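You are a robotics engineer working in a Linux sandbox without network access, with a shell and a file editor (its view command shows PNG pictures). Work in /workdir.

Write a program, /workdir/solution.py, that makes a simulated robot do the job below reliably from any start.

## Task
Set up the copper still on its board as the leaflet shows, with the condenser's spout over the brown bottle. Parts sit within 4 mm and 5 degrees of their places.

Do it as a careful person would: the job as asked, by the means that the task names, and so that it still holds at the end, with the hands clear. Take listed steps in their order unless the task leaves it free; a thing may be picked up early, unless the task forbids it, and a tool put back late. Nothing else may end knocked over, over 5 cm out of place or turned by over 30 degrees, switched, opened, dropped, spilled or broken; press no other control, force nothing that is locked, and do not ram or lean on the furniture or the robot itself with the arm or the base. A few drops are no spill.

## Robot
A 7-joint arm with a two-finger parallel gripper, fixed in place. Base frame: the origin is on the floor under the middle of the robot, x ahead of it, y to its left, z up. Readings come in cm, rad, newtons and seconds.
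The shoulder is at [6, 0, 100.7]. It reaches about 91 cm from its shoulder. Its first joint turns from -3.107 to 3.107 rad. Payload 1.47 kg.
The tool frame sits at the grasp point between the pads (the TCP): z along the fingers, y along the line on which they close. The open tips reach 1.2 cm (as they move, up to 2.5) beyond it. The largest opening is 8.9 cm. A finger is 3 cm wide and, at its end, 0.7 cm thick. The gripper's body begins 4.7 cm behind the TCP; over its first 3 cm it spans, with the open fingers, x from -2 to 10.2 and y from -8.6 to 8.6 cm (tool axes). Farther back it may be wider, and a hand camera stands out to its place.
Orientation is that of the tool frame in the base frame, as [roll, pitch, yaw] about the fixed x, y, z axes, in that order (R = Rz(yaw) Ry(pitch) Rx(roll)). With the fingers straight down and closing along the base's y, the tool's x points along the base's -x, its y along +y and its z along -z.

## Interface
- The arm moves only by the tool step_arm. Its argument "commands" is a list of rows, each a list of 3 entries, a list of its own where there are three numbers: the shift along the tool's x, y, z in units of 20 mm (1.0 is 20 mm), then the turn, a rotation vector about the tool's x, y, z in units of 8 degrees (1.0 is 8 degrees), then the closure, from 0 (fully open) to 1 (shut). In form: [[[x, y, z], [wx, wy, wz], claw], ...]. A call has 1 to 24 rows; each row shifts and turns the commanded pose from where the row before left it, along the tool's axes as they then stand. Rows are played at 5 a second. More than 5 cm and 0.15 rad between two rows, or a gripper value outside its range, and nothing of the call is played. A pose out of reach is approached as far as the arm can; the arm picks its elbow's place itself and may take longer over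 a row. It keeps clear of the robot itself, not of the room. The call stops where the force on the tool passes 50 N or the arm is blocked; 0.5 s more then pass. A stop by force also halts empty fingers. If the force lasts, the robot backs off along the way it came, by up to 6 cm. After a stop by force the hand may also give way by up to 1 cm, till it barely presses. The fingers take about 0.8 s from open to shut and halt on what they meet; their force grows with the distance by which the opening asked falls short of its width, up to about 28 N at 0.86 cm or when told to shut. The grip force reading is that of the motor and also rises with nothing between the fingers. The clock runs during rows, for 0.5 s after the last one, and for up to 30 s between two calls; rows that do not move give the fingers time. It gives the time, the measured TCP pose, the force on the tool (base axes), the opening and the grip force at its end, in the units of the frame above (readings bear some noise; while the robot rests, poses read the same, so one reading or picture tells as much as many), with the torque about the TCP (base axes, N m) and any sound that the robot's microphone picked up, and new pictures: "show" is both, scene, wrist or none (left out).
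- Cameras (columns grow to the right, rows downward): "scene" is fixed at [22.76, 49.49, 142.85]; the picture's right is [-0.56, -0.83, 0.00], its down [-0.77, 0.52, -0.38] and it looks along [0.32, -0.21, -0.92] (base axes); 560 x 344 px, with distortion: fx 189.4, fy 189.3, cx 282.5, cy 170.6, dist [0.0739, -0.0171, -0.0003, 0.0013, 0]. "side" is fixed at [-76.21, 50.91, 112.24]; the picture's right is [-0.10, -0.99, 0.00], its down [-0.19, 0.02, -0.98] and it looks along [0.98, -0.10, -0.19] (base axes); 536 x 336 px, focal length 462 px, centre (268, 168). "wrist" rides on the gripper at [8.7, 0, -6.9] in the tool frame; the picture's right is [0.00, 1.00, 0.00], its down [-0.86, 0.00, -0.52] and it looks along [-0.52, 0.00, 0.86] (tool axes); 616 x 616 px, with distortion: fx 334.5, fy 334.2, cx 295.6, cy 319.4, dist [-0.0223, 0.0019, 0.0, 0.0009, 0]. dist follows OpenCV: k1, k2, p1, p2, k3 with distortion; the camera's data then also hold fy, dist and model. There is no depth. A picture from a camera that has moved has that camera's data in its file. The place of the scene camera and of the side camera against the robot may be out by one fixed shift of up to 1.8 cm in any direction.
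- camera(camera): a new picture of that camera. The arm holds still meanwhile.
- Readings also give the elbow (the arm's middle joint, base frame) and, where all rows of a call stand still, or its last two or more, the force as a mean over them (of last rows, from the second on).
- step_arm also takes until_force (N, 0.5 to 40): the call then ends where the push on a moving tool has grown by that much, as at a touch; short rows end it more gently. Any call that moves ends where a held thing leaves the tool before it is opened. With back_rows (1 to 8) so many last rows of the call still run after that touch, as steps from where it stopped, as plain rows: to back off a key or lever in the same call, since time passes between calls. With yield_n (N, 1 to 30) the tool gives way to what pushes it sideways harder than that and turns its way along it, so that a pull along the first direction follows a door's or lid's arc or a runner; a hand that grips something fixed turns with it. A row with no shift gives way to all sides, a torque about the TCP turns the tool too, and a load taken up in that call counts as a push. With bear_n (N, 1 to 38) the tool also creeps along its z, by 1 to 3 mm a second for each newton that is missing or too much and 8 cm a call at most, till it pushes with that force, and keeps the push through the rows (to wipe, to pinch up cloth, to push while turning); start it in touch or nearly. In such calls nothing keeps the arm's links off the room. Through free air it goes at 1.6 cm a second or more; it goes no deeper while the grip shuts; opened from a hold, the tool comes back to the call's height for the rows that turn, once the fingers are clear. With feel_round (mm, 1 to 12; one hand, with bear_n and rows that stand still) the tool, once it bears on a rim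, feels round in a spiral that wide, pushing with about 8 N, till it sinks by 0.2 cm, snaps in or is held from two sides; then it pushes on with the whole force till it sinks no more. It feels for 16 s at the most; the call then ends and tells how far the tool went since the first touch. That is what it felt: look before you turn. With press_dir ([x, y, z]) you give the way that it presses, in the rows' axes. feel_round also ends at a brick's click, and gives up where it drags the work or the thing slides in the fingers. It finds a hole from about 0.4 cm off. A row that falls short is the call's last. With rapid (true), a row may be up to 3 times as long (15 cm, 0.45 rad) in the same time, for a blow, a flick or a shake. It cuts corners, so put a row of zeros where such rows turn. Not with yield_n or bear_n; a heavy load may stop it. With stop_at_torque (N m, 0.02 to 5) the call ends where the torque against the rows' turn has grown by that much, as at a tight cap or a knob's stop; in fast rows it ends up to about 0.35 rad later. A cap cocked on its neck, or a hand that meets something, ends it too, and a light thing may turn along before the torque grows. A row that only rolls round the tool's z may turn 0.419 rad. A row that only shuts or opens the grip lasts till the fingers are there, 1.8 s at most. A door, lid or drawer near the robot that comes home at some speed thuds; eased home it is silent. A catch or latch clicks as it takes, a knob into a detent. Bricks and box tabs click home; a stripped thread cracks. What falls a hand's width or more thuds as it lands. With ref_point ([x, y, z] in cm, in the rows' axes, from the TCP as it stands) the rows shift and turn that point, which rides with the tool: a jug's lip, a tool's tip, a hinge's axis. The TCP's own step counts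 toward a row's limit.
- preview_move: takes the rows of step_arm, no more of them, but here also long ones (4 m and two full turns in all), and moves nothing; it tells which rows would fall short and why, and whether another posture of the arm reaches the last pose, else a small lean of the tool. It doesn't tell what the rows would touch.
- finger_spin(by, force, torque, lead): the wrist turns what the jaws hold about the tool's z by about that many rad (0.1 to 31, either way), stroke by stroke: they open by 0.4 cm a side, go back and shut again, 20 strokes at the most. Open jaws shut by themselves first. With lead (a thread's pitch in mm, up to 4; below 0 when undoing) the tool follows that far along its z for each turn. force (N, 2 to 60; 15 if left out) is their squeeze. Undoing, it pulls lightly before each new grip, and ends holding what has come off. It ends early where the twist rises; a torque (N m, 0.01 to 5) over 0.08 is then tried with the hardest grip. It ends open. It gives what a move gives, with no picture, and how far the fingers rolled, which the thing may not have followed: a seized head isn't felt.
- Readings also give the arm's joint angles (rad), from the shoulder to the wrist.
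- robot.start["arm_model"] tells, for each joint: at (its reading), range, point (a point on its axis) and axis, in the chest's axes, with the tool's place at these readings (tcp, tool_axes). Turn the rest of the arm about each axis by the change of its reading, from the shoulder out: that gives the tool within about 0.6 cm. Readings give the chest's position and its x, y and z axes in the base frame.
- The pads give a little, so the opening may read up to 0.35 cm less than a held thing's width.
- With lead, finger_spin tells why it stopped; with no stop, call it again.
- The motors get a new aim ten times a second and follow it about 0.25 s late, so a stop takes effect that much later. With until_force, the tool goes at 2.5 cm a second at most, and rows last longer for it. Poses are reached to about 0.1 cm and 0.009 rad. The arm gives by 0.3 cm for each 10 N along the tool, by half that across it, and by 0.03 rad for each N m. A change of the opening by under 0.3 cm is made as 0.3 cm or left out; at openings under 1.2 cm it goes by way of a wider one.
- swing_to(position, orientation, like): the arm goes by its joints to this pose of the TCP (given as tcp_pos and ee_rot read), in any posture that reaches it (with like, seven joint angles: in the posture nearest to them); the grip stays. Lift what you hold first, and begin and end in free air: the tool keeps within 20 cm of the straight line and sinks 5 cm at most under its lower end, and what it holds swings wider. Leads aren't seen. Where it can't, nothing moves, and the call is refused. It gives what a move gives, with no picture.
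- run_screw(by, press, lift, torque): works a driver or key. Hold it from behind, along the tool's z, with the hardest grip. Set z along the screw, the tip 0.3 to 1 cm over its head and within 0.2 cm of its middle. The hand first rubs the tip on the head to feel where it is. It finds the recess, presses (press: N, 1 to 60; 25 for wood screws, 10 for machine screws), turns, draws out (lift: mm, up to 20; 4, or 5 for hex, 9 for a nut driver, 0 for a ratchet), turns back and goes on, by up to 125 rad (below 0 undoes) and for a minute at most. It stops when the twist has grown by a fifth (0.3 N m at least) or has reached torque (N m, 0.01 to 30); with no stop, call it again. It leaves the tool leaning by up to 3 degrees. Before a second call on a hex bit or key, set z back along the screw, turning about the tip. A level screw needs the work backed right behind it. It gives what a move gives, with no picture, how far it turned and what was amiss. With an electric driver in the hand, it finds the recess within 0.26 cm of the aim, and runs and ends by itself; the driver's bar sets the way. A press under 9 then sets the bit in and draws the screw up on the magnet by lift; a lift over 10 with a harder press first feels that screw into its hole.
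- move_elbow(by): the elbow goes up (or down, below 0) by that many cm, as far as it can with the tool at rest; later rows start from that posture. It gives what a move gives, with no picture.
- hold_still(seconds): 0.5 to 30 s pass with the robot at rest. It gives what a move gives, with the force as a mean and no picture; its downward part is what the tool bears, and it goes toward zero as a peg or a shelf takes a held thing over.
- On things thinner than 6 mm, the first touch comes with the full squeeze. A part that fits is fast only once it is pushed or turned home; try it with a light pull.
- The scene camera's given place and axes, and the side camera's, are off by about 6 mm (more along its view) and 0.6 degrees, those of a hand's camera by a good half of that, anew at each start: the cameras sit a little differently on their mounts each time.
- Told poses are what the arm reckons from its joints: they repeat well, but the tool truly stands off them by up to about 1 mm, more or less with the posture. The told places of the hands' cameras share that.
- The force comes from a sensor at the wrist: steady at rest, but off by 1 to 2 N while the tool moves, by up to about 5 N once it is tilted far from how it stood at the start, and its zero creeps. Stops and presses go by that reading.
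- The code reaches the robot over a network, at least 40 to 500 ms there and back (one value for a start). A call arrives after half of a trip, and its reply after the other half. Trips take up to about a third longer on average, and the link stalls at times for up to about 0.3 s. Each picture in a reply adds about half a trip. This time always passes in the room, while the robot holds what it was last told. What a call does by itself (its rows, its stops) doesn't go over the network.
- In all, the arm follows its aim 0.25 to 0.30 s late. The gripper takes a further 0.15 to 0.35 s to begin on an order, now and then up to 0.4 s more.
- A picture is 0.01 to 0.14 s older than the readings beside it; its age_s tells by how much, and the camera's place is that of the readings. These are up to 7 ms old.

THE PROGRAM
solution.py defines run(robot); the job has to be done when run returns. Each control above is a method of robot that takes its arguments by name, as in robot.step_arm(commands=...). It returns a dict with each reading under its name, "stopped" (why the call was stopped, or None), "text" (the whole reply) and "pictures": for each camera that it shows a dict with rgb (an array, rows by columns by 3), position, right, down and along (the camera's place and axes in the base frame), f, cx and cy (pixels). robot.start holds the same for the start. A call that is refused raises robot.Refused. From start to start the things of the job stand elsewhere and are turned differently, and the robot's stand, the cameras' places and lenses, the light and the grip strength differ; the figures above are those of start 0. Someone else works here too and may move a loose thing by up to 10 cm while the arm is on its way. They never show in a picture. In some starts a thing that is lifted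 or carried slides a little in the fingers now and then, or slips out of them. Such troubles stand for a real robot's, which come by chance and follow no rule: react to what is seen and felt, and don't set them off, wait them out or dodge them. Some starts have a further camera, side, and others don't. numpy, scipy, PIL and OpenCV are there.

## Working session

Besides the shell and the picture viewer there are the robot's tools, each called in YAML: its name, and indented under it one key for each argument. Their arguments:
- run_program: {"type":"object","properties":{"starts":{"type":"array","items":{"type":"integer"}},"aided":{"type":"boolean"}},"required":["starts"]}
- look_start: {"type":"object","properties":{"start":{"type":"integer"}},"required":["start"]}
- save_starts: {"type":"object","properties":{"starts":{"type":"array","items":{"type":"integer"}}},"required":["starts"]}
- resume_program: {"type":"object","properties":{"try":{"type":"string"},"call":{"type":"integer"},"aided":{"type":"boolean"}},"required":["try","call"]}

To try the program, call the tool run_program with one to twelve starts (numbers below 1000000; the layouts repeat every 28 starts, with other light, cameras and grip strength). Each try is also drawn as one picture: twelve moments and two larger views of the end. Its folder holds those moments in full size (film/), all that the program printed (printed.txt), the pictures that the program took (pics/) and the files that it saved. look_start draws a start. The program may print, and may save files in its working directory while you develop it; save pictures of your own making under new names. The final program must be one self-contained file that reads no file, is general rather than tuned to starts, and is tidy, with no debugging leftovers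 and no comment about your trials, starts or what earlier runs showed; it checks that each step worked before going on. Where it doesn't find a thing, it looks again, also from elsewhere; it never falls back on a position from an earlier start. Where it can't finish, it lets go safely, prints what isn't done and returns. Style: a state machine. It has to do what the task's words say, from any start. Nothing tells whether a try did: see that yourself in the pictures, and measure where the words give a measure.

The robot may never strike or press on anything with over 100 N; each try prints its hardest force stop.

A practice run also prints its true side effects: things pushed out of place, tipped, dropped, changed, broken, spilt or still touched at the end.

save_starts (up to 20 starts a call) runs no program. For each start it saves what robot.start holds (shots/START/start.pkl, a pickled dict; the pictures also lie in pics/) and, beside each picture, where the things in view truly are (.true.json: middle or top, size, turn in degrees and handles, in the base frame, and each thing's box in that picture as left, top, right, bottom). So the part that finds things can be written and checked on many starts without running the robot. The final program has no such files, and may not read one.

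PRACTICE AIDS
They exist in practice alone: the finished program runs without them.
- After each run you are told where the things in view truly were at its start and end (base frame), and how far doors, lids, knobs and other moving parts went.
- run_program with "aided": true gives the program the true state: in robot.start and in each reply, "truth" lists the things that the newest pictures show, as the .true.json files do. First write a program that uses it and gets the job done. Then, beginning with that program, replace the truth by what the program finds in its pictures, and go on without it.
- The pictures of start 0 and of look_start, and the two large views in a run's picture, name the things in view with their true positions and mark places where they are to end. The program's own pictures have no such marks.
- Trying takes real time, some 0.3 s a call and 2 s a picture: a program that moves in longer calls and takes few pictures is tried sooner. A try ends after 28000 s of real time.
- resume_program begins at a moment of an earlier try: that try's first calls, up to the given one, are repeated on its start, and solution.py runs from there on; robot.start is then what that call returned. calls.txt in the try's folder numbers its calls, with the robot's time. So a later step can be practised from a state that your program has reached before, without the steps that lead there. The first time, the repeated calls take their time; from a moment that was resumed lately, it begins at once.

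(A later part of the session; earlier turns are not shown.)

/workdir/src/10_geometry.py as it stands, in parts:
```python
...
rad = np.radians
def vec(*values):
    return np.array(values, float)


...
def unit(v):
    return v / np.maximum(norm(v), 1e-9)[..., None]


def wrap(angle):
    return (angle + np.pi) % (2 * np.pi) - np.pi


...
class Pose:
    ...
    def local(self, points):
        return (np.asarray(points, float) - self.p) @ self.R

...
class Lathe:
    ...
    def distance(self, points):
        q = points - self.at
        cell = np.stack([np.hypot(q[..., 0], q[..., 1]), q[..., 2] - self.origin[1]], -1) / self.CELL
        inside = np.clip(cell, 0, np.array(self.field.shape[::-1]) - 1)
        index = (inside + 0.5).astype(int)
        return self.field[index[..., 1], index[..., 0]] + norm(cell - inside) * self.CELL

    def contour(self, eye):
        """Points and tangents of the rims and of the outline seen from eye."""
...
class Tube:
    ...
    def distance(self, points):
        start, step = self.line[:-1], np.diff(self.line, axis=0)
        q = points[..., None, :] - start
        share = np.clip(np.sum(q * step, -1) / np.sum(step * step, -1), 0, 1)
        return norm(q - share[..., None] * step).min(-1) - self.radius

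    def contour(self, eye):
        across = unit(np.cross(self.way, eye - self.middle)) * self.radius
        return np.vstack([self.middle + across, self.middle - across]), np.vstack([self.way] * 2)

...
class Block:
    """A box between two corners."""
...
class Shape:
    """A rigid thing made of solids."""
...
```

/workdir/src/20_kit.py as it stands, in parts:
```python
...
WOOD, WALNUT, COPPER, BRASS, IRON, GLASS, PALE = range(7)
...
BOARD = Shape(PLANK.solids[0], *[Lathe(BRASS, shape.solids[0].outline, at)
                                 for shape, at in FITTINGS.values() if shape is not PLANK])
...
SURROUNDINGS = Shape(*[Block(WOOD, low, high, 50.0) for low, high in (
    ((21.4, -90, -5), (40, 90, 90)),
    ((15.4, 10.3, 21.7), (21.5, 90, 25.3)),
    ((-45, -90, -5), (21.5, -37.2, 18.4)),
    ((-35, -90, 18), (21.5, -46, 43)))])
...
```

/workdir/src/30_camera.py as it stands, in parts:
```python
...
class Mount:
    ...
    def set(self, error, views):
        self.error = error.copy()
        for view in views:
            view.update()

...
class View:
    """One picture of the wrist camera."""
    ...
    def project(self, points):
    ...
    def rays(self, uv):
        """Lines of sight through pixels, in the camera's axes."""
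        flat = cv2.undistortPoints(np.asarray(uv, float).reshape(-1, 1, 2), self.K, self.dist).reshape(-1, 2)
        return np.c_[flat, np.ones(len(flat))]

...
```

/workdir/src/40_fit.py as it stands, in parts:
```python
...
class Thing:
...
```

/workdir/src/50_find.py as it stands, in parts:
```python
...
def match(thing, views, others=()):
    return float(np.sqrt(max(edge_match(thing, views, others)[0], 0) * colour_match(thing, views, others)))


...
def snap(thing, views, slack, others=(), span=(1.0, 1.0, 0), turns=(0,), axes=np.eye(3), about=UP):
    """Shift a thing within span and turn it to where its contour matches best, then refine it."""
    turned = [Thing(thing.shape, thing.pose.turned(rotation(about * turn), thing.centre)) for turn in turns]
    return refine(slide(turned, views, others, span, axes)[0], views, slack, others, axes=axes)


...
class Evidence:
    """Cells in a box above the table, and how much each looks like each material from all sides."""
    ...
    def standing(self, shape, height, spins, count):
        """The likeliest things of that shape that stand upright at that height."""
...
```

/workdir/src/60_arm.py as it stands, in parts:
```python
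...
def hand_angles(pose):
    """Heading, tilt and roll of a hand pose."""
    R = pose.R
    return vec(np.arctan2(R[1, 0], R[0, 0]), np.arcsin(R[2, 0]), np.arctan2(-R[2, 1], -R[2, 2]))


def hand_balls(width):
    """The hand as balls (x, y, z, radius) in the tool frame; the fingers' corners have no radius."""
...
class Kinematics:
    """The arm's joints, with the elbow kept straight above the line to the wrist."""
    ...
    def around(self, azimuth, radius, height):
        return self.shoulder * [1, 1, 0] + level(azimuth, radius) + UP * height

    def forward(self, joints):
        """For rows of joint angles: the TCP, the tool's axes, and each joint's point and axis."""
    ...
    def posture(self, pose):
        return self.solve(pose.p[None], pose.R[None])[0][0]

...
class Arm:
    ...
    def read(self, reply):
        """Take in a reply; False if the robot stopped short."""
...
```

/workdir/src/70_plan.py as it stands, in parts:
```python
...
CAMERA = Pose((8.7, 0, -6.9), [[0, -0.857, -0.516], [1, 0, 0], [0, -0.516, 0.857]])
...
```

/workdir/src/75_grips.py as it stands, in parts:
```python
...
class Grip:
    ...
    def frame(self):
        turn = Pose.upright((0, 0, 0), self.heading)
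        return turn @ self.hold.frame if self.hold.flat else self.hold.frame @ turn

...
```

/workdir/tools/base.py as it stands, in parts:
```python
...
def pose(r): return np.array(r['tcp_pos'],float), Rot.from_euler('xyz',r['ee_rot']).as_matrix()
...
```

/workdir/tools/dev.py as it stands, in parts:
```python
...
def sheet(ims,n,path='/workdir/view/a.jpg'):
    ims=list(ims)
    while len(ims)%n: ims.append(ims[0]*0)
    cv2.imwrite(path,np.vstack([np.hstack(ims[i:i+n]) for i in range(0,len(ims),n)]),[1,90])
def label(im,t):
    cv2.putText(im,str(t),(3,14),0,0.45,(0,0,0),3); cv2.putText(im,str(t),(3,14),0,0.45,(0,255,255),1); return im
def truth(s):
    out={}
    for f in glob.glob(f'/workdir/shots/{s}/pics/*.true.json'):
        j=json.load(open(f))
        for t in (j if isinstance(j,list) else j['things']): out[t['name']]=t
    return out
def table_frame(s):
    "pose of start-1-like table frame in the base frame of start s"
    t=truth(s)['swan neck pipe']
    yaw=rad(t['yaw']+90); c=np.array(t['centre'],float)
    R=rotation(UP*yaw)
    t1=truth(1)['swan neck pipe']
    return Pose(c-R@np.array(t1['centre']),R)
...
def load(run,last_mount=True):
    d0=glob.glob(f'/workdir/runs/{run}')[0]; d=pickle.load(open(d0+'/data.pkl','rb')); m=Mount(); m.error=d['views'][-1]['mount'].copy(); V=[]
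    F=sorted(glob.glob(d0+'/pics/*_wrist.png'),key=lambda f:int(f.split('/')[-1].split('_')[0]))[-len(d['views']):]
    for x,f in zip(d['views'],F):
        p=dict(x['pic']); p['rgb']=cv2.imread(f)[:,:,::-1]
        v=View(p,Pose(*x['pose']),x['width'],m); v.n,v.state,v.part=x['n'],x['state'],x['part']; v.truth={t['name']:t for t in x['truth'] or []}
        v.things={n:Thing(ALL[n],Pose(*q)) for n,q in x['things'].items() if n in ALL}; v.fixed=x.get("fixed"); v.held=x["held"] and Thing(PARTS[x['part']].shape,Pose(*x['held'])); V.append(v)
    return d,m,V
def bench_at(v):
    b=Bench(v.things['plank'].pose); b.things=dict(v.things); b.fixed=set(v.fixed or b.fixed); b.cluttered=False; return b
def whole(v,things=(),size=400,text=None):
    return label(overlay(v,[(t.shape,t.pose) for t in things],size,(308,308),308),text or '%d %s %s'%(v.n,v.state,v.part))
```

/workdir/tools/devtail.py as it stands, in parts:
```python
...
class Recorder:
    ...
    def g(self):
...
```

```bash
cd /workdir; cat > /tmp/d1.py <<'E'
exec(open('/workdir/tools/dev.py').read())
d,m,V=load('021_start10')
kin=Kinematics(d['start'])
v=[v for v in V if v.n==183][0]; b=bench_at(v)
print('frame',b.frame.p,np.degrees(b.frame.yaw),'shoulder local',b.frame.local(kin.shoulder))
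for c in d['calls']:
    if 177<=c['n']<=204:
        P=Pose(*c['pose']); j=np.array(c['joints']); p,R,pts,axes=kin.forward(j[None])
        print(c['n'],c['state'],'tcp',b.frame.local(P.p),np.degrees(hand_angles(P)).round(),'j',j,'elbow',b.frame.local(pts[0,3]),'wrist',b.frame.local(pts[0,5]),'F',c['force'], 'ideal',kin.posture(P))
E
python /tmp/d1.py; ls runs/021_start10/film | head -20; ls runs/021_start10/pics | wc -l
```

```text
frame [31.11 44.81 72.96] 40.54079355254636 shoulder local [-48.21 -17.73  27.72]
177 release tcp [-4.11  6.87 22.97] [50. 30. -0.] j [ 1.34 -0.13 -0.1   2.4  -0.48  0.43  0.76] elbow [-46.89 -17.39  57.45] wrist [-20.09  -1.18  41.57] F [0.1, -0.6, 0.6] ideal [ 1.24 -0.13  0.    2.4  -0.45  0.42  0.74]
179 approach tcp [-4.18  6.86 25.96] [50. 30. -0.] j [ 1.35 -0.18 -0.09  2.36 -0.42  0.52  0.7 ] elbow [-48.07 -18.22  57.48] wrist [-20.46  -0.89  44.44] F [0.1, -0.4, 0.0] ideal [ 1.26 -0.18  0.    2.36 -0.39  0.51  0.68]
180 approach tcp [ 7.31 28.69 21.52] [100.  15.  -0.] j [ 1.35  0.76  0.05  1.09  0.07  1.05 -0.4 ] elbow [-29.18  -3.16  45.36] wrist [-1.9  18.87 43.47] F [-0.1, -0.3, 0.0] ideal [ 1.38  0.76  0.    1.09  0.11  1.05 -0.41]
182 approach tcp [ 7.94 30.48 15.32] [91. 22. -1.] j [ 1.4   0.76  0.02  1.32  0.07  0.67 -0.23] elbow [-29.68  -2.41  45.26] wrist [-3.98 19.33 35.27] F [-0.2, -0.7, 11.7] ideal [ 1.41  0.76  0.    1.32  0.09  0.67 -0.24]
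184 reach tcp [ 7.94 30.46 15.32] [91. 22. -1.] j [ 1.4   0.76  0.02  1.32  0.07  0.67 -0.23] elbow [-29.68  -2.41  45.26] wrist [-3.98 19.33 35.27] F [-0.2, -0.7, 11.6] ideal [ 1.41  0.76  0.    1.32  0.09  0.67 -0.24]
185 reach tcp [ 8.03 30.57 15.28] [91. 23. -1.] j [ 1.39  0.76  0.02  1.32  0.07  0.66 -0.23] elbow [-29.66  -2.44  45.26] wrist [-4.01 19.3  35.14] F [0.1, -0.4, 0.0] ideal [ 1.41  0.76  0.    1.32  0.09  0.67 -0.24]
186 reach tcp [ 7.9  30.49 15.35] [91. 22. -0.] j [ 1.39  0.77  0.02  1.31  0.07  0.69 -0.23] elbow [-29.59  -2.43  45.19] wrist [-3.85 19.37 35.44] F [0.7, 3.5, 12.8] ideal [ 1.41  0.76  0.    1.31  0.09  0.69 -0.24]
187 look_again tcp [ 7.66 30.27 18.97] [91. 20.  0.] j [ 1.38  0.74  0.03  1.23  0.06  0.83 -0.22] elbow [-29.84  -2.8   45.76] wrist [-3.4  19.48 39.64] F [0.3, -0.6, -0.2] ideal [ 1.4   0.74  0.    1.23  0.09  0.84 -0.23]
188 look_again tcp [ 7.68 30.24 18.92] [91. 20.  0.] j [ 1.38  0.74  0.03  1.23  0.07  0.83 -0.22] elbow [-29.78  -2.82  45.72] wrist [-3.3  19.42 39.59] F [0.2, -0.6, 0.0] ideal [ 1.4   0.74  0.    1.23  0.09  0.83 -0.23]
189 look_again tcp [-2.34 33.74 25.49] [32. 14. -2.] j [ 1.75  0.79 -0.26  0.91 -0.04  1.36  1.03] elbow [-34.88   2.63  44.85] wrist [-12.7   29.58  48.72] F [0.3, 0.1, 0.2] ideal [ 1.62  0.77  0.    0.91 -0.23  1.38  1.11]
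191 look_again tcp [ 2.27 25.91 24.1 ] [81. 28.  0.] j [ 1.49  0.36 -0.08  1.75  0.06  0.55 -0.04] elbow [-37.17  -7.31  53.32] wrist [-11.65  14.2   42.43] F [-0.2, -0.5, 0.2] ideal [ 1.42  0.36  0.    1.75  0.01  0.55 -0.  ]
193 look_again tcp [ 5.32 20.97 25.48] [111.  13.   2.] j [ 1.24  0.53  0.06  1.32  0.14  1.13 -0.7 ] elbow [-31.68  -7.61  50.31] wrist [-2.46 11.78 48.35] F [0.4, -0.2, -0.2] ideal [ 1.28  0.53  0.    1.31  0.18  1.13 -0.72]
195 approach tcp [ 4.78 24.58 18.63] [100.  28.   1.] j [ 1.29  0.48  0.07  1.71  0.34  0.53 -0.66] elbow [-33.19  -7.49  51.28] wrist [-7.49 12.21 37.69] F [0.7, -0.6, 0.2] ideal [ 1.35  0.48  0.    1.71  0.39  0.54 -0.7 ]
197 approach tcp [ 1.4  33.01 13.6 ] [31. 28. -2.] j [ 2.03  0.89 -0.62  1.3   0.02  0.85  1.1 ] elbow [-38.88   6.18  42.79] wrist [-14.25  29.53  33.77] F [0.2, -0.2, 0.6] ideal [ 1.62  0.8   0.    1.27 -0.57  0.93  1.4 ]
199 approach tcp [ 1.81 33.29 14.98] [31. 30. -0.] j [ 1.62  0.77  0.    1.29 -0.6   0.92  1.42] elbow [-33.41   1.44  45.02] wrist [-12.7   28.26  35.8 ] F [0.0, -0.3, 0.2] ideal [ 1.62  0.77  0.    1.29 -0.6   0.91  1.42]
200 approach tcp [ 6.07 30.22 13.39] [70. 30. -0.] j [ 1.24  0.7   0.24  1.56 -0.6   0.43  0.65] elbow [-29.16  -5.12  46.79] wrist [-6.95 17.44 31.59] F [0.3, -0.5, 0.1] ideal [ 1.44  0.68  0.    1.58 -0.3   0.37  0.46]
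202 reach tcp [ 6.11 30.18 13.41] [70. 30. -0.] j [ 1.24  0.7   0.24  1.56 -0.6   0.43  0.65] elbow [-29.18  -5.08  46.79] wrist [-6.98 17.5  31.62] F [0.3, -0.4, 0.4] ideal [ 1.44  0.68  0.    1.58 -0.3   0.37  0.46]
203 reach tcp [ 7.94 31.48  9.65] [71. 31.  0.] j [ 1.26  0.83  0.22  1.45 -0.61  0.4   0.64] elbow [-27.42  -3.54  43.6 ] wrist [-5.18 18.55 27.78] F [-1.1, -1.9, 0.1] ideal [ 1.43  0.82  0.    1.47 -0.3   0.34  0.45]
204 reach tcp [ 6.26 30.13 13.38] [70. 30. -0.] j [ 1.23  0.71  0.25  1.54 -0.58  0.45  0.62] elbow [-29.01  -5.11  46.64] wrist [-6.76 17.6  31.74] F [0.4, -0.7, 0.3] ideal [ 1.44  0.69  0.    1.57 -0.27  0.4   0.43]
00_0s.png
01_34s.png
02_102s.png
03_150s.png
04_216s.png
05_305s.png
06_486s.png
07_671s.png
08_837s.png
09_981s.png
10_1216s.png
11_1408s.png
430
```

```bash
cd /workdir; cat > /tmp/d2.py <<'E'
exec(open('/workdir/tools/dev.py').read())
d,m,V=load('021_start10')
ims=[]
for v in V:
    if v.n in (181,183,190,192,194,196):
        b=bench_at(v); ims.append(whole(v,[Thing(SURROUNDINGS,b.frame),b.things.get('head') or b.things['plank']],520))
sheet(ims,3)
E
python /tmp/d2.py
```

```text
(no output)
```

View /workdir/view/a.jpg

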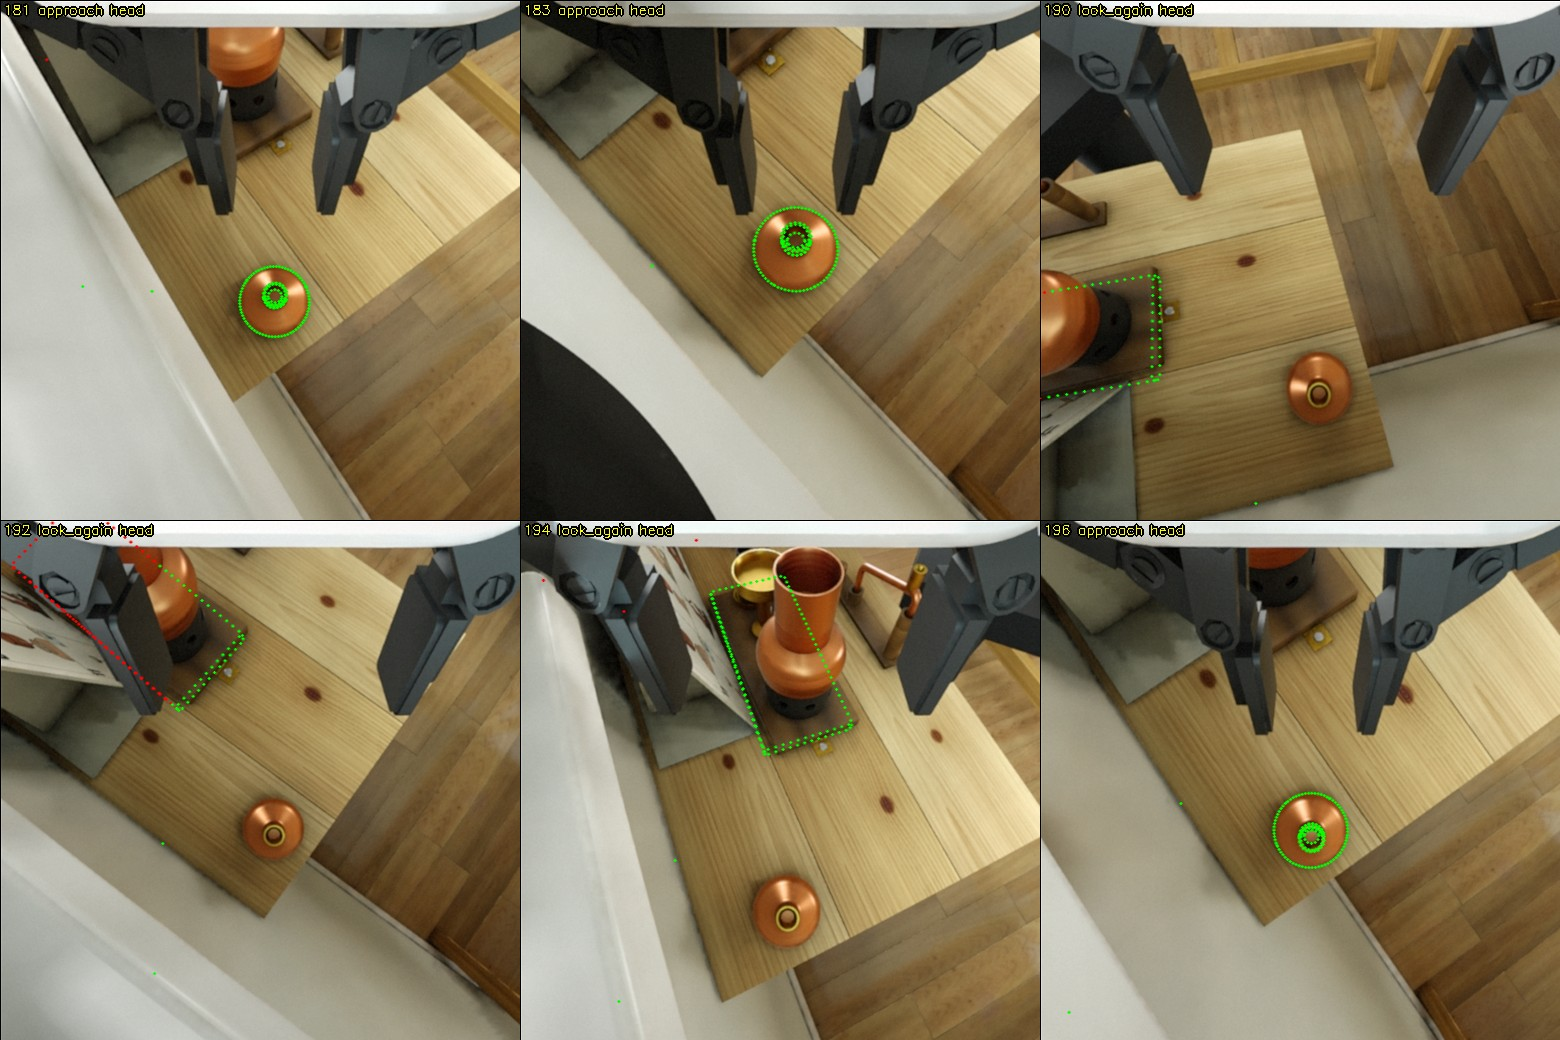

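View /workdir/runs/021_start10/film/05_305s.png

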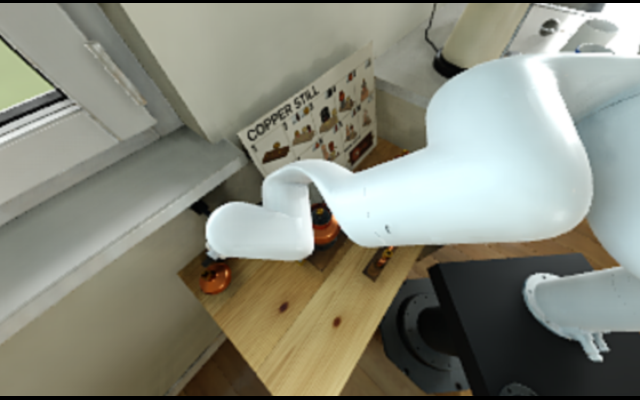

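```bash
cd /workdir; cat > /tmp/d3.py <<'E'
exec(open('/workdir/tools/dev.py').read())
d,m,V=load('021_start10')
kin=Kinematics(d['start'])
v=[v for v in V if v.n==183][0]; b=bench_at(v)
S=Thing(SURROUNDINGS,b.frame)
for c in d['calls']:
    if c['n'] in (180,182,185,186,187,200,203):
        P=Pose(*c['pose']); B=hand_balls(3.5); pts=P(B[:,:3]); g=S.distance(pts,20)-B[:,3]; i=np.argsort(g)[:3]
        print(c['n'],[(B[k].round(1),b.frame.local(pts[k]).round(1),round(g[k],2)) for k in i])
        print('   cam',b.frame.local((P@CAMERA).p))
E
python /tmp/d3.py; grep -n -A12 '^182\|call 182' runs/021_start10/*.txt | head -5; ls runs/021_start10; ls shots | head -40; ls shots/10/pics
```

```text
180 [(array([ 0.8,  5.5, -4.9,  1.2]), array([11.8, 25.5, 26.4]), np.float64(2.57)), (array([ 0.8,  4.4, -3.9,  1.2]), array([11. , 26.2, 25.5]), np.float64(3.18)), (array([-0.8,  5.5, -4.9,  1.2]), array([11. , 24.2, 26. ]), np.float64(3.23))]
   cam [10.63 34.41 30.43]
182 [(array([ 9.4,  0. , -8. ,  2.1]), array([11.4, 34.9, 26.3]), np.float64(1.99)), (array([ 0.8,  5.5, -4.9,  1.2]), array([11.4, 26.1, 20.2]), np.float64(3.07)), (array([ 0.8,  4.4, -3.9,  1.2]), array([10.8, 27.1, 19.3]), np.float64(3.96))]
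   cam [11.33 34.7  25.01]
185 [(array([ 9.4,  0. , -8. ,  2.1]), array([11.5, 34.9, 26.3]), np.float64(1.94)), (array([ 0.8,  5.5, -4.9,  1.2]), array([11.5, 26.2, 20.2]), np.float64(3.03)), (array([ 0.8,  4.4, -3.9,  1.2]), array([10.9, 27.2, 19.2]), np.float64(3.92))]
   cam [11.38 34.76 25.  ]
186 [(array([ 9.4,  0. , -8. ,  2.1]), array([11.5, 34.9, 26.3]), np.float64(1.95)), (array([ 0.8,  5.5, -4.9,  1.2]), array([11.4, 26.2, 20.2]), np.float64(3.06)), (array([ 0.8,  4.4, -3.9,  1.2]), array([10.8, 27.1, 19.3]), np.float64(3.95))]
   cam [11.35 34.76 25.  ]
187 [(array([ 0.8,  5.5, -4.9,  1.2]), array([11.3, 26. , 23.8]), np.float64(2.88)), (array([ 0.8,  4.4, -3.9,  1.2]), array([10.7, 27. , 22.9]), np.float64(3.47)), (array([ 9.4,  0. , -8. ,  2.1]), array([11.6, 34.9, 29.7]), np.float64(3.7))]
   cam [11.43 34.72 28.41]
200 [(array([ 9.4,  0. , -8. ,  2.1]), array([ 9.6, 32.2, 25. ]), np.float64(3.74)), (array([ 6.8,  0. , -9.6,  1.6]), array([ 6.9, 30.7, 25.1]), np.float64(6.85)), (array([ 0.8,  5.5, -4.9,  1.2]), array([ 7.3, 24.6, 18. ]), np.float64(7.73))]
   cam [ 9.55 32.24 23.73]
203 [(array([ 9.4,  0. , -8. ,  2.1]), array([11.4, 33.5, 21.3]), np.float64(1.96)), (array([ 6.8,  0. , -9.6,  1.6]), array([ 8.8, 31.9, 21.4]), np.float64(5.05)), (array([ 2.8,  2. , -9.7,  1.8]), array([ 6.7, 28.4, 19.4]), np.float64(7.19))]
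   cam [11.36 33.47 20.02]
runs/021_start10/calls.txt:182:182 343.8 s step_arm
runs/021_start10/calls.txt-183-183 344.0 s camera
runs/021_start10/calls.txt-184-184 345.6 s step_arm
runs/021_start10/calls.txt-185-185 346.7 s step_arm
runs/021_start10/calls.txt-186-186 348.1 s step_arm
calls.txt
data.pkl
film
film.png
log.txt
pics
printed.txt
solution.py
0
1
10
11
12
13
14
15
16
17
18
19
2
20
21
22
23
24
25
26
27
3
4
5
6
7
8
9
000_scene.json
000_scene.png
000_scene.true.json
000_side.json
000_side.png
000_side.true.json
000_wrist.json
000_wrist.png
000_wrist.true.json
```

```bash
cd /workdir; cat > /tmp/d4.py <<'E'
exec(open('/workdir/tools/dev.py').read())
d,m,V=load('021_start10')
ims=[]
SILL=Shape(Block(WOOD,(15.4,10.3,21.7),(21.5,90,25.3),0.5))
for v in V:
    if v.n in (181,183,192,194,196,198,201) or v.state=='survey' and v.n<25 and 0:
        b=bench_at(v); im=whole(v,[Thing(SILL,b.frame)],520); ims.append(im); print(v.n,b.frame.local(v.pose.p))
sheet(ims[:6],3)
E
python /tmp/d4.py
```

```text
181 [10.91 34.47 30.58]
183 [11.61 34.72 25.2 ]
192 [ 5.93 28.76 34.47]
194 [ 8.08 27.56 34.32]
196 [ 7.46 28.34 28.97]
198 [ 5.83 32.34 23.99]
201 [ 9.84 32.11 23.94]
```

View /workdir/view/a.jpg

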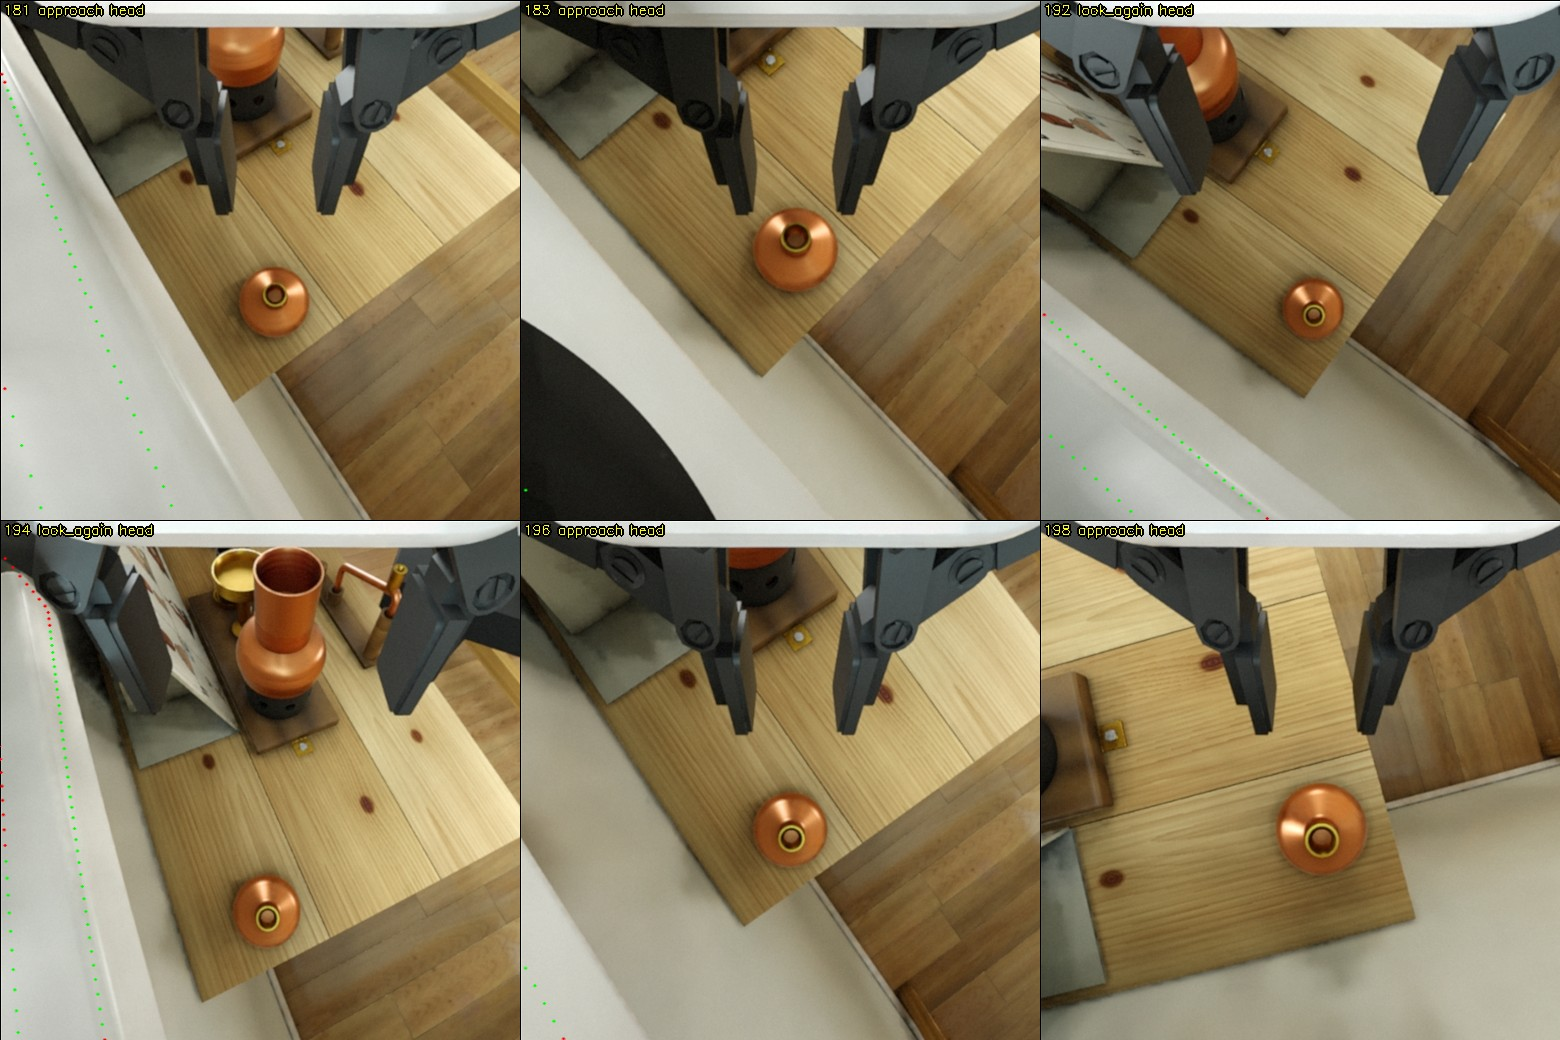

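```bash
cd /workdir; cat > /tmp/d5.py <<'E'
exec(open('/workdir/tools/dev.py').read())
d,m,V=load('021_start10')
pts={181:[(0,38),(303,519)],183:[(1,178),(313,519)],196:[(1,340),(110,519)],192:[(1,284),(310,519)],194:[(50,130),(125,519)]}
A=[];B=[]
for v in V:
    if v.n in pts:
        b=bench_at(v); uv=(np.array([616,616])-np.array(pts[v.n])*616/520); r=v.rays(uv)@v.pose.R.T@b.frame.R; e=b.frame.local(v.pose.p)
        n=unit(np.cross(*r)); print(v.n,e,n)
        A.append(n[[0,2]]); B.append(n@e-n[1]*30)
A=np.array(A);B=np.array(B); x=np.linalg.lstsq(A,B,rcond=None)[0]; print(x,A@x-B)
E
python /tmp/d5.py; python - <<'E'
import json
j=json.load(open('/workdir/shots/10/pics/000_scene.true.json'))
for t in (j if isinstance(j,list) else j['things']): print(t)
E
```

```text
181 [10.91 34.47 30.58] [0.97 0.11 0.23]
183 [11.61 34.72 25.2 ] [0.92 0.09 0.38]
192 [ 5.93 28.76 34.47] [0.85 0.07 0.52]
194 [ 8.08 27.56 34.32] [0.88 0.04 0.47]
196 [ 7.46 28.34 28.97] [0.74 0.04 0.68]
[13.47 22.54] [ 0.1   0.25  0.27 -0.74  0.14]
{'name': 'spirit burner', 'centre': [19.8, 41.4, 75.1], 'size': [4.9, 4.9, 4.3], 'yaw': 49.0, 'tilt': 0, 'foot_top_z': [73.0, 77.3], 'box': [302, 211, 319, 230]}
{'name': 'stove ring', 'centre': [9.5, 66.4, 75.8], 'size': [8.6, 8.6, 5.6], 'yaw': -47.0, 'tilt': 0, 'foot_top_z': [73.0, 78.6], 'box': [195, 249, 239, 293]}
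{'name': 'copper pot', 'centre': [5.8, 50.8, 76.9], 'size': [10.0, 10.0, 7.8], 'yaw': -26.0, 'tilt': 0, 'foot_top_z': [73.0, 80.8], 'box': [263, 258, 304, 308]}
{'name': 'herb sieve', 'centre': [23.8, 62.4, 74.8], 'size': [4.8, 4.8, 3.7], 'yaw': -162.0, 'tilt': 0, 'foot_top_z': [73.0, 76.7], 'box': [232, 207, 248, 223]}
{'name': 'herb column', 'centre': [26.7, 71.9, 75.6], 'size': [5.7, 5.7, 5.2], 'yaw': 130.0, 'tilt': 0, 'foot_top_z': [73.0, 78.2], 'box': [192, 193, 217, 217]}
{'name': 'onion head', 'centre': [17.2, 75.0, 76.6], 'size': [6.9, 6.9, 7.2], 'yaw': -44.0, 'tilt': 0, 'foot_top_z': [73.0, 80.2], 'box': [174, 227, 203, 256]}
{'name': 'receiver bottle', 'centre': [30.8, 33.0, 76.6], 'size': [3.7, 3.7, 7.2], 'yaw': -44.0, 'tilt': 0, 'foot_top_z': [73.0, 80.2], 'box': [324, 172, 339, 191]}
{'name': 'condenser cup', 'centre': [37.7, 13.1, 76.3], 'size': [9.9, 5.8, 6.6], 'yaw': 166.0, 'tilt': 0, 'foot_top_z': [73.0, 79.6], 'box': [372, 140, 401, 175]}
{'name': 'cooling coil', 'centre': [46.1, 23.2, 77.5], 'size': [4.9, 4.9, 9.0], 'yaw': -106.0, 'tilt': 0, 'foot_top_z': [73.0, 82.0], 'box': [340, 128, 358, 152]}
{'name': 'swan neck pipe', 'centre': [19.7, 33.8, 79.7], 'size': [12.7, 1.6, 11.8], 'yaw': -45.0, 'tilt': 0, 'foot_top_z': [73.8, 85.6], 'box': [328, 197, 353, 232]}
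{'name': 'dial thermometer', 'centre': [41.5, 31.8, 74.8], 'size': [3.0, 3.0, 3.7], 'yaw': -71.0, 'tilt': 0, 'foot_top_z': [73.0, 76.7], 'box': [324, 150, 333, 160]}
{'name': 'still leaflet', 'centre': [48.1, 46.4, 87.5], 'size': [42.0, 13.6, 29.0], 'yaw': -45.0, 'tilt': 0, 'foot_top_z': [73.0, 102.0], 'box': [206, 83, 331, 198]}
```

```bash
cd /workdir; cat > /tmp/d6.py <<'E'
exec(open('/workdir/tools/dev.py').read())
for f in sorted(glob.glob('/workdir/runs/0[12]*/data.pkl'),key=lambda f:(int(f.split('start')[1].split('/')[0]),f)):
    s=int(f.split('start')[1].split('/')[0]); d=pickle.load(open(f,'rb'))
    if 'things' not in d or 'plank' not in d['things'] or 'rack' not in d['things']: continue
    T={n:Pose(*q) for n,q in d['things'].items()}; tf=table_frame(s)@Pose((48.3,-0.44,73)); t=truth(s)
    L=t['still leaflet']
    print(f.split('/')[-2],'plank',tf.local(T['plank'].p),'%.1f'%np.degrees(wrap(T['plank'].yaw-tf.yaw)),'rack',tf.local(T['rack'].p),'%.1f'%np.degrees(wrap(T['rack'].yaw-tf.yaw)),'leaflet',tf.local(T['leaflet'].p),'%.1f'%np.degrees(wrap(T['leaflet'].yaw-tf.yaw)),'true',tf.local(L['centre']),'%.0f'%np.degrees(wrap(rad(L['yaw'])-tf.yaw)))
E
python /tmp/d6.py
```

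```text
Traceback (most recent call last):
  File "/tmp/d6.py", line 6, in <module>
    L=t['still leaflet']
      ~^^^^^^^^^^^^^^^^^
KeyError: 'still leaflet'
```

```bash
cd /workdir; sed -i "s/L=t\['still leaflet'\]/L=t.get('still leaflet',dict(centre=[0,0,0],yaw=0))/" /tmp/d6.py; python /tmp/d6.py
```

```text
017_start0 plank [ 0.11  0.1  -0.01] -0.1 rack [-15.47   6.18   0.79] -89.8 leaflet [  6.45 -13.16  -0.07] 0.3 true [-68.32   5.36 -73.  ] -45
016_start1 plank [-0.09  0.11 -0.12] 0.2 rack [-15.64   6.19   0.68] -90.2 leaflet [  6.4  -10.51  -0.35] 0.1 true [ 13.3  -10.56  14.5 ] -90
017_start1 plank [-0.09  0.11 -0.12] 0.2 rack [-15.67   6.17   0.68] -89.9 leaflet [  6.42 -10.49  -0.37] 0.1 true [ 13.3  -10.56  14.5 ] -90
018_start1 plank [-0.08  0.11 -0.11] 0.2 rack [-15.67   6.06   0.69] -89.8 leaflet [  6.43 -10.48  -0.37] 0.1 true [ 13.3  -10.56  14.5 ] -90
016_start2 plank [ 0.05 -0.01 -0.03] -0.1 rack [-15.5    6.1    0.77] -90.0 leaflet [ 6.42 -8.94 -0.4 ] 0.8 true [13.21 -8.85 14.5 ] -90
017_start2 plank [ 0.04  0.   -0.03] -0.2 rack [-15.5    6.09   0.77] -89.9 leaflet [ 6.39 -8.93 -0.33] 0.7 true [13.21 -8.85 14.5 ] -90
017_start3 plank [ 0.12  0.15 -0.14] -0.1 rack [-15.47   6.21   0.66] -89.8 leaflet [  7.75 -12.62  -0.36] -0.2 true [ 14.4  -12.56  14.5 ] -90
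018_start3 plank [ 0.13  0.15 -0.13] -0.0 rack [-15.48   6.22   0.67] -89.6 leaflet [  7.75 -12.65  -0.36] -0.3 true [ 14.4  -12.56  14.5 ] -90
020_start4 plank [ 0.11 -0.    0.11] -0.2 rack [-15.42   6.13   0.91] -89.9 leaflet [  6.82 -11.06   0.15] -1.0 true [ 13.92 -11.12  14.5 ] -91
021_start5 plank [ 0.04  0.03 -0.04] -0.1 rack [-15.54   6.1    0.76] -89.7 leaflet [  7.21 -12.14  -0.01] -1.4 true [-63.3    5.43 -73.  ] -45
016_start6 plank [ 0.04 -0.04 -0.08] -0.2 rack [-15.51   6.09   0.72] -90.0 leaflet [  6.99 -13.18  -0.11] -0.2 true [-68.32   0.41 -73.  ] -45
021_start7 plank [-0.04  0.14 -0.1 ] 0.0 rack [-15.58   6.22   0.7 ] -89.9 leaflet [  6.43 -13.24  -0.09] 0.9 true [-58.28  10.45 -73.  ] -45
016_start8 plank [ 0.02  0.04 -0.04] -0.0 rack [-15.52   6.11   0.76] -89.9 leaflet [  6.01 -11.52  -0.1 ] -3.0 true [-53.26  10.38 -73.  ] -45
016_start9 plank [-0.01  0.2  -0.05] -0.0 rack [-15.54   6.24   0.75] -90.1 leaflet [  6.92 -12.95   0.06] 0.2 true [ 14.13 -13.02  14.5 ] -89
017_start9 plank [-0.01  0.19 -0.05] -0.0 rack [-15.54   6.25   0.75] -90.0 leaflet [  7.15 -13.    -0.01] 0.8 true [ 14.13 -13.02  14.5 ] -89
021_start10 plank [ 0.36  0.05 -0.04] -4.5 rack [-15.52   6.12   0.76] -89.9 leaflet [  6.6  -10.83  -0.19] 0.3 true [ 13.49 -10.83  14.5 ] -90
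021_start12 plank [-0.01 -0.04  0.07] -0.1 rack [-15.42   6.79   0.87] -89.3 leaflet [  7.1  -12.81   0.29] 1.2 true [-53.26  10.38 -73.  ] -45
021_start13 plank [ 0.06  0.09 -0.02] -0.1 rack [-15.48   6.16   0.78] -89.8 leaflet [  7.05 -12.64  -0.04] 0.6 true [-48.3   10.44 -73.  ] 0
021_start14 plank [0.01 0.11 0.01] 0.0 rack [-15.51   6.17   0.81] -90.1 leaflet [  7.84 -10.77  -0.37] -0.6 true [-58.28  -9.63 -73.  ] -45
017_start20 plank [ 0.07 -0.02 -0.05] -0.0 rack [-15.49   6.06   0.75] -90.0 leaflet [  7.75 -12.39  -0.29] -1.4 true [ 14.34 -12.53  14.5 ] -92
018_start20 plank [ 0.07 -0.04 -0.05] -0.0 rack [-15.49   6.04   0.75] -89.8 leaflet [  7.76 -12.38  -0.27] -1.3 true [ 14.34 -12.53  14.5 ] -92
016_start27 plank [ 0.02  0.07 -0.12] -0.0 rack [-15.52   6.16   0.68] -90.0 leaflet [  7.58 -12.63  -0.23] -0.5 true [ 14.4  -12.56  14.5 ] -90
```

```bash
cd /workdir; cat > /tmp/d7.py <<'E'
exec(open('/workdir/tools/dev.py').read())
d,m,V=load('021_start10')
W=[v for v in V if v.state in('find_board','survey')][:10]; print([(v.n,v.state) for v in W])
tf=table_frame(10)@Pose((48.3,-0.44,73))
def e(p): return tf.local(p.p),round(np.degrees(wrap(p.yaw-tf.yaw)),1)
print('first',e(W[3].things['plank'].pose))
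m.set(W[3].mount.error if 0 else d['views'][3]['mount'],V)
kin=Kinematics(d['start']); turns=rad([-5,25,55])
height=73.0
ev=Evidence(W[:3], Pose(kin.around(turns[1], 45, 0) * [1, 1, 0] + vec(-60, -60, height)), (120, 120, 11.5), 0.9)
for b in ev.standing(BOARD,0,60,3):
    f=snap(b, W[:3], (1, 1, 0.7, 0, 0, 0.06), span=(1.4, 1.4, 1.0), turns=rad([-4, -2, 0, 2, 4]))
    print(e(b.pose),e(f.pose),match(f,W[:3]))
print('true',match(Thing(BOARD,tf),W[:3]))
ims=[whole(v,[Thing(BOARD,W[3].things['plank'].pose)],520) for v in W[:3]]
m.set(d['views'][-1]['mount'],V)
ims+=[whole(v,[Thing(BOARD,Pose(*d['things']['plank']))],520) for v in W[4:7]]
print('all',match(Thing(BOARD,tf),W),match(Thing(BOARD,Pose(*d['things']['plank'])),W))
sheet(ims,3)
E
python /tmp/d7.py
```

```text
[(3, 'find_board'), (5, 'find_board'), (7, 'find_board'), (10, 'survey'), (13, 'survey'), (16, 'survey'), (19, 'survey'), (22, 'survey'), (24, 'survey'), (26, 'survey')]
first (array([ 0.66,  0.06, -0.19]), np.float64(-4.1))
(array([-0.01,  0.01,  0.  ]), np.float64(-3.0)) (array([ 0.17,  0.06, -0.3 ]), np.float64(-0.5)) 0.5640050619185755
(array([-0.01, -8.9 ,  0.  ]), np.float64(-177.0)) (array([ 0.14, -8.58,  0.15]), np.float64(-179.7)) 0.29825393294662317
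(array([2.53, 0.01, 0.  ]), np.float64(-33.0)) (array([ 2.39, -0.7 , -0.12]), np.float64(-32.5)) 0.28205234402480045
true 0.5630779473824867
all 0.5262596372127162 0.3977026766441903
```

View /workdir/view/a.jpg

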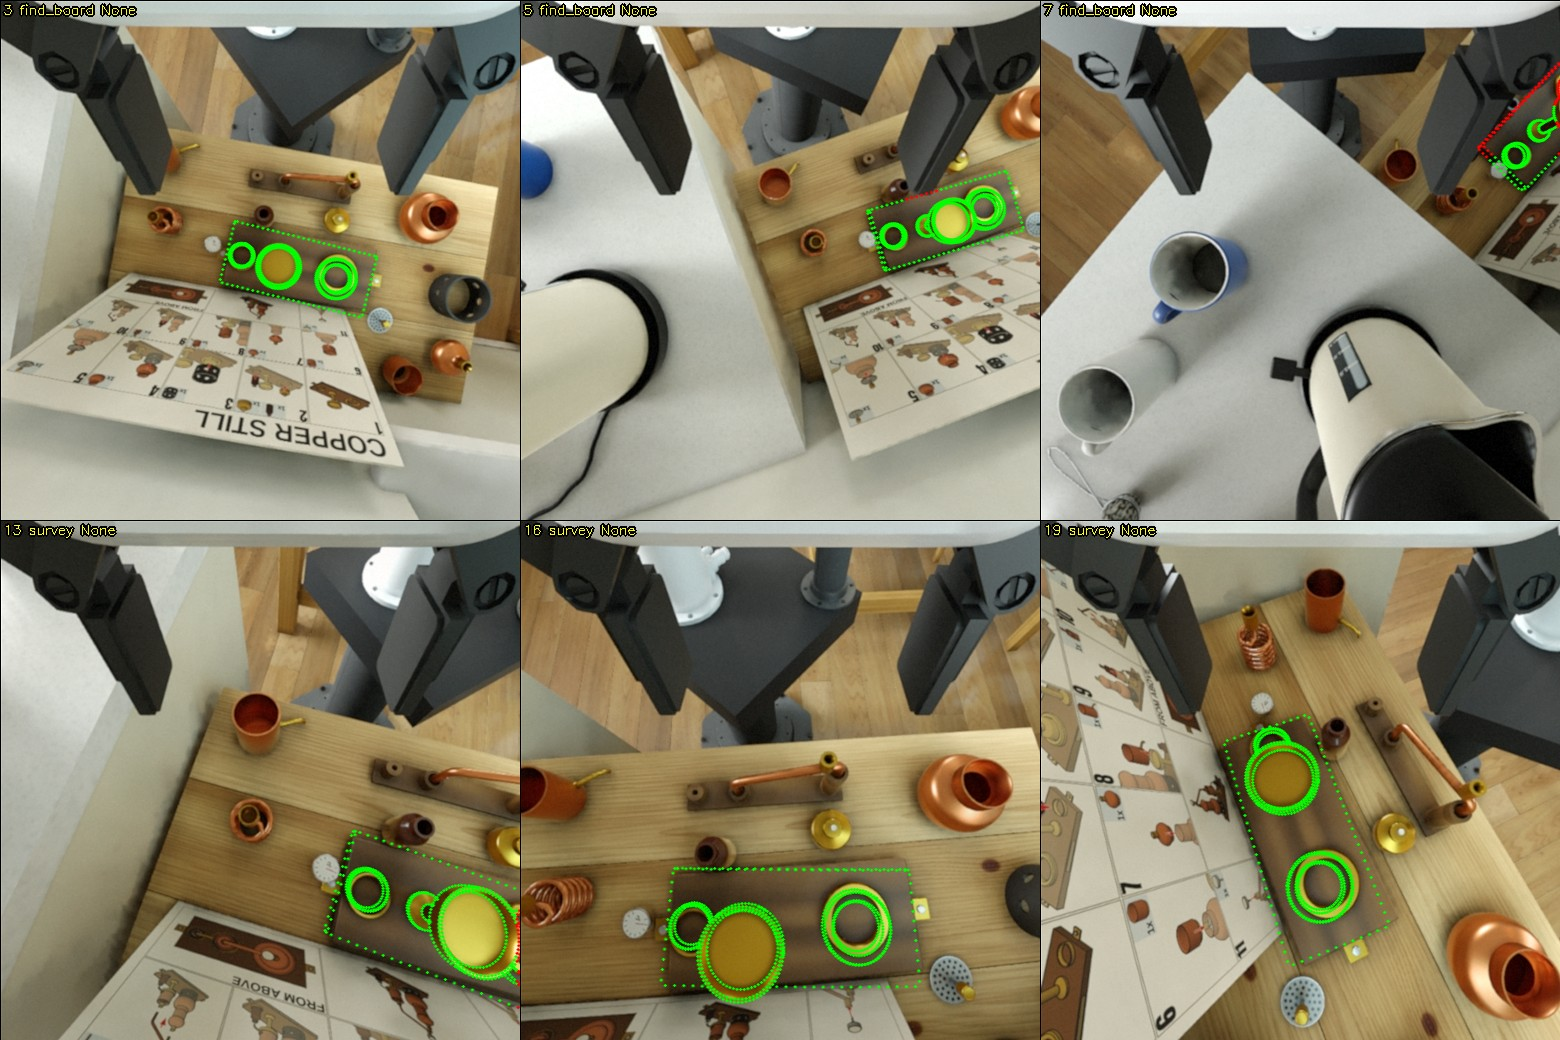

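```bash
cd /workdir; cat > /tmp/d8.py <<'E'
exec(open('/workdir/tools/dev.py').read())
ims=[]
for s in range(28):
    st=pickle.load(open(f'/workdir/shots/{s}/start.pkl','rb'))
    if 'side' not in st['pictures']: continue
    p=st['pictures']['side']; tf=table_frame(s)@Pose((48.3,-0.44,73))
    v=View.__new__(View); v.rgb=np.ascontiguousarray(p['rgb']); v.pose=Pose(p['position'],np.array([p['right'],p['down'],p['along']]).T); v.K=np.array([[p['f'],0,p['cx']],[0,p.get('fy',p['f']),p['cy']],[0,0,1]]); v.dist=np.array(p.get('dist',np.zeros(5)))
    im=cv2.resize(v.rgb[:,:,::-1],None,fx=1.45,fy=1.45,interpolation=cv2.INTER_CUBIC)
    for sol in SURROUNDINGS.solids[1:]:
        P=Block(0,*sol.box,2.0).contour(None)[0]
        for u in v.project(tf(P))*1.45: cv2.circle(im,(int(u[0]),int(u[1])),1,(0,255,0),-1)
    ims.append(label(cv2.resize(im,(777,487)),s))
print(len(ims)); sheet(ims[:6],2)
E
python /tmp/d8.py
```

```text
28
```

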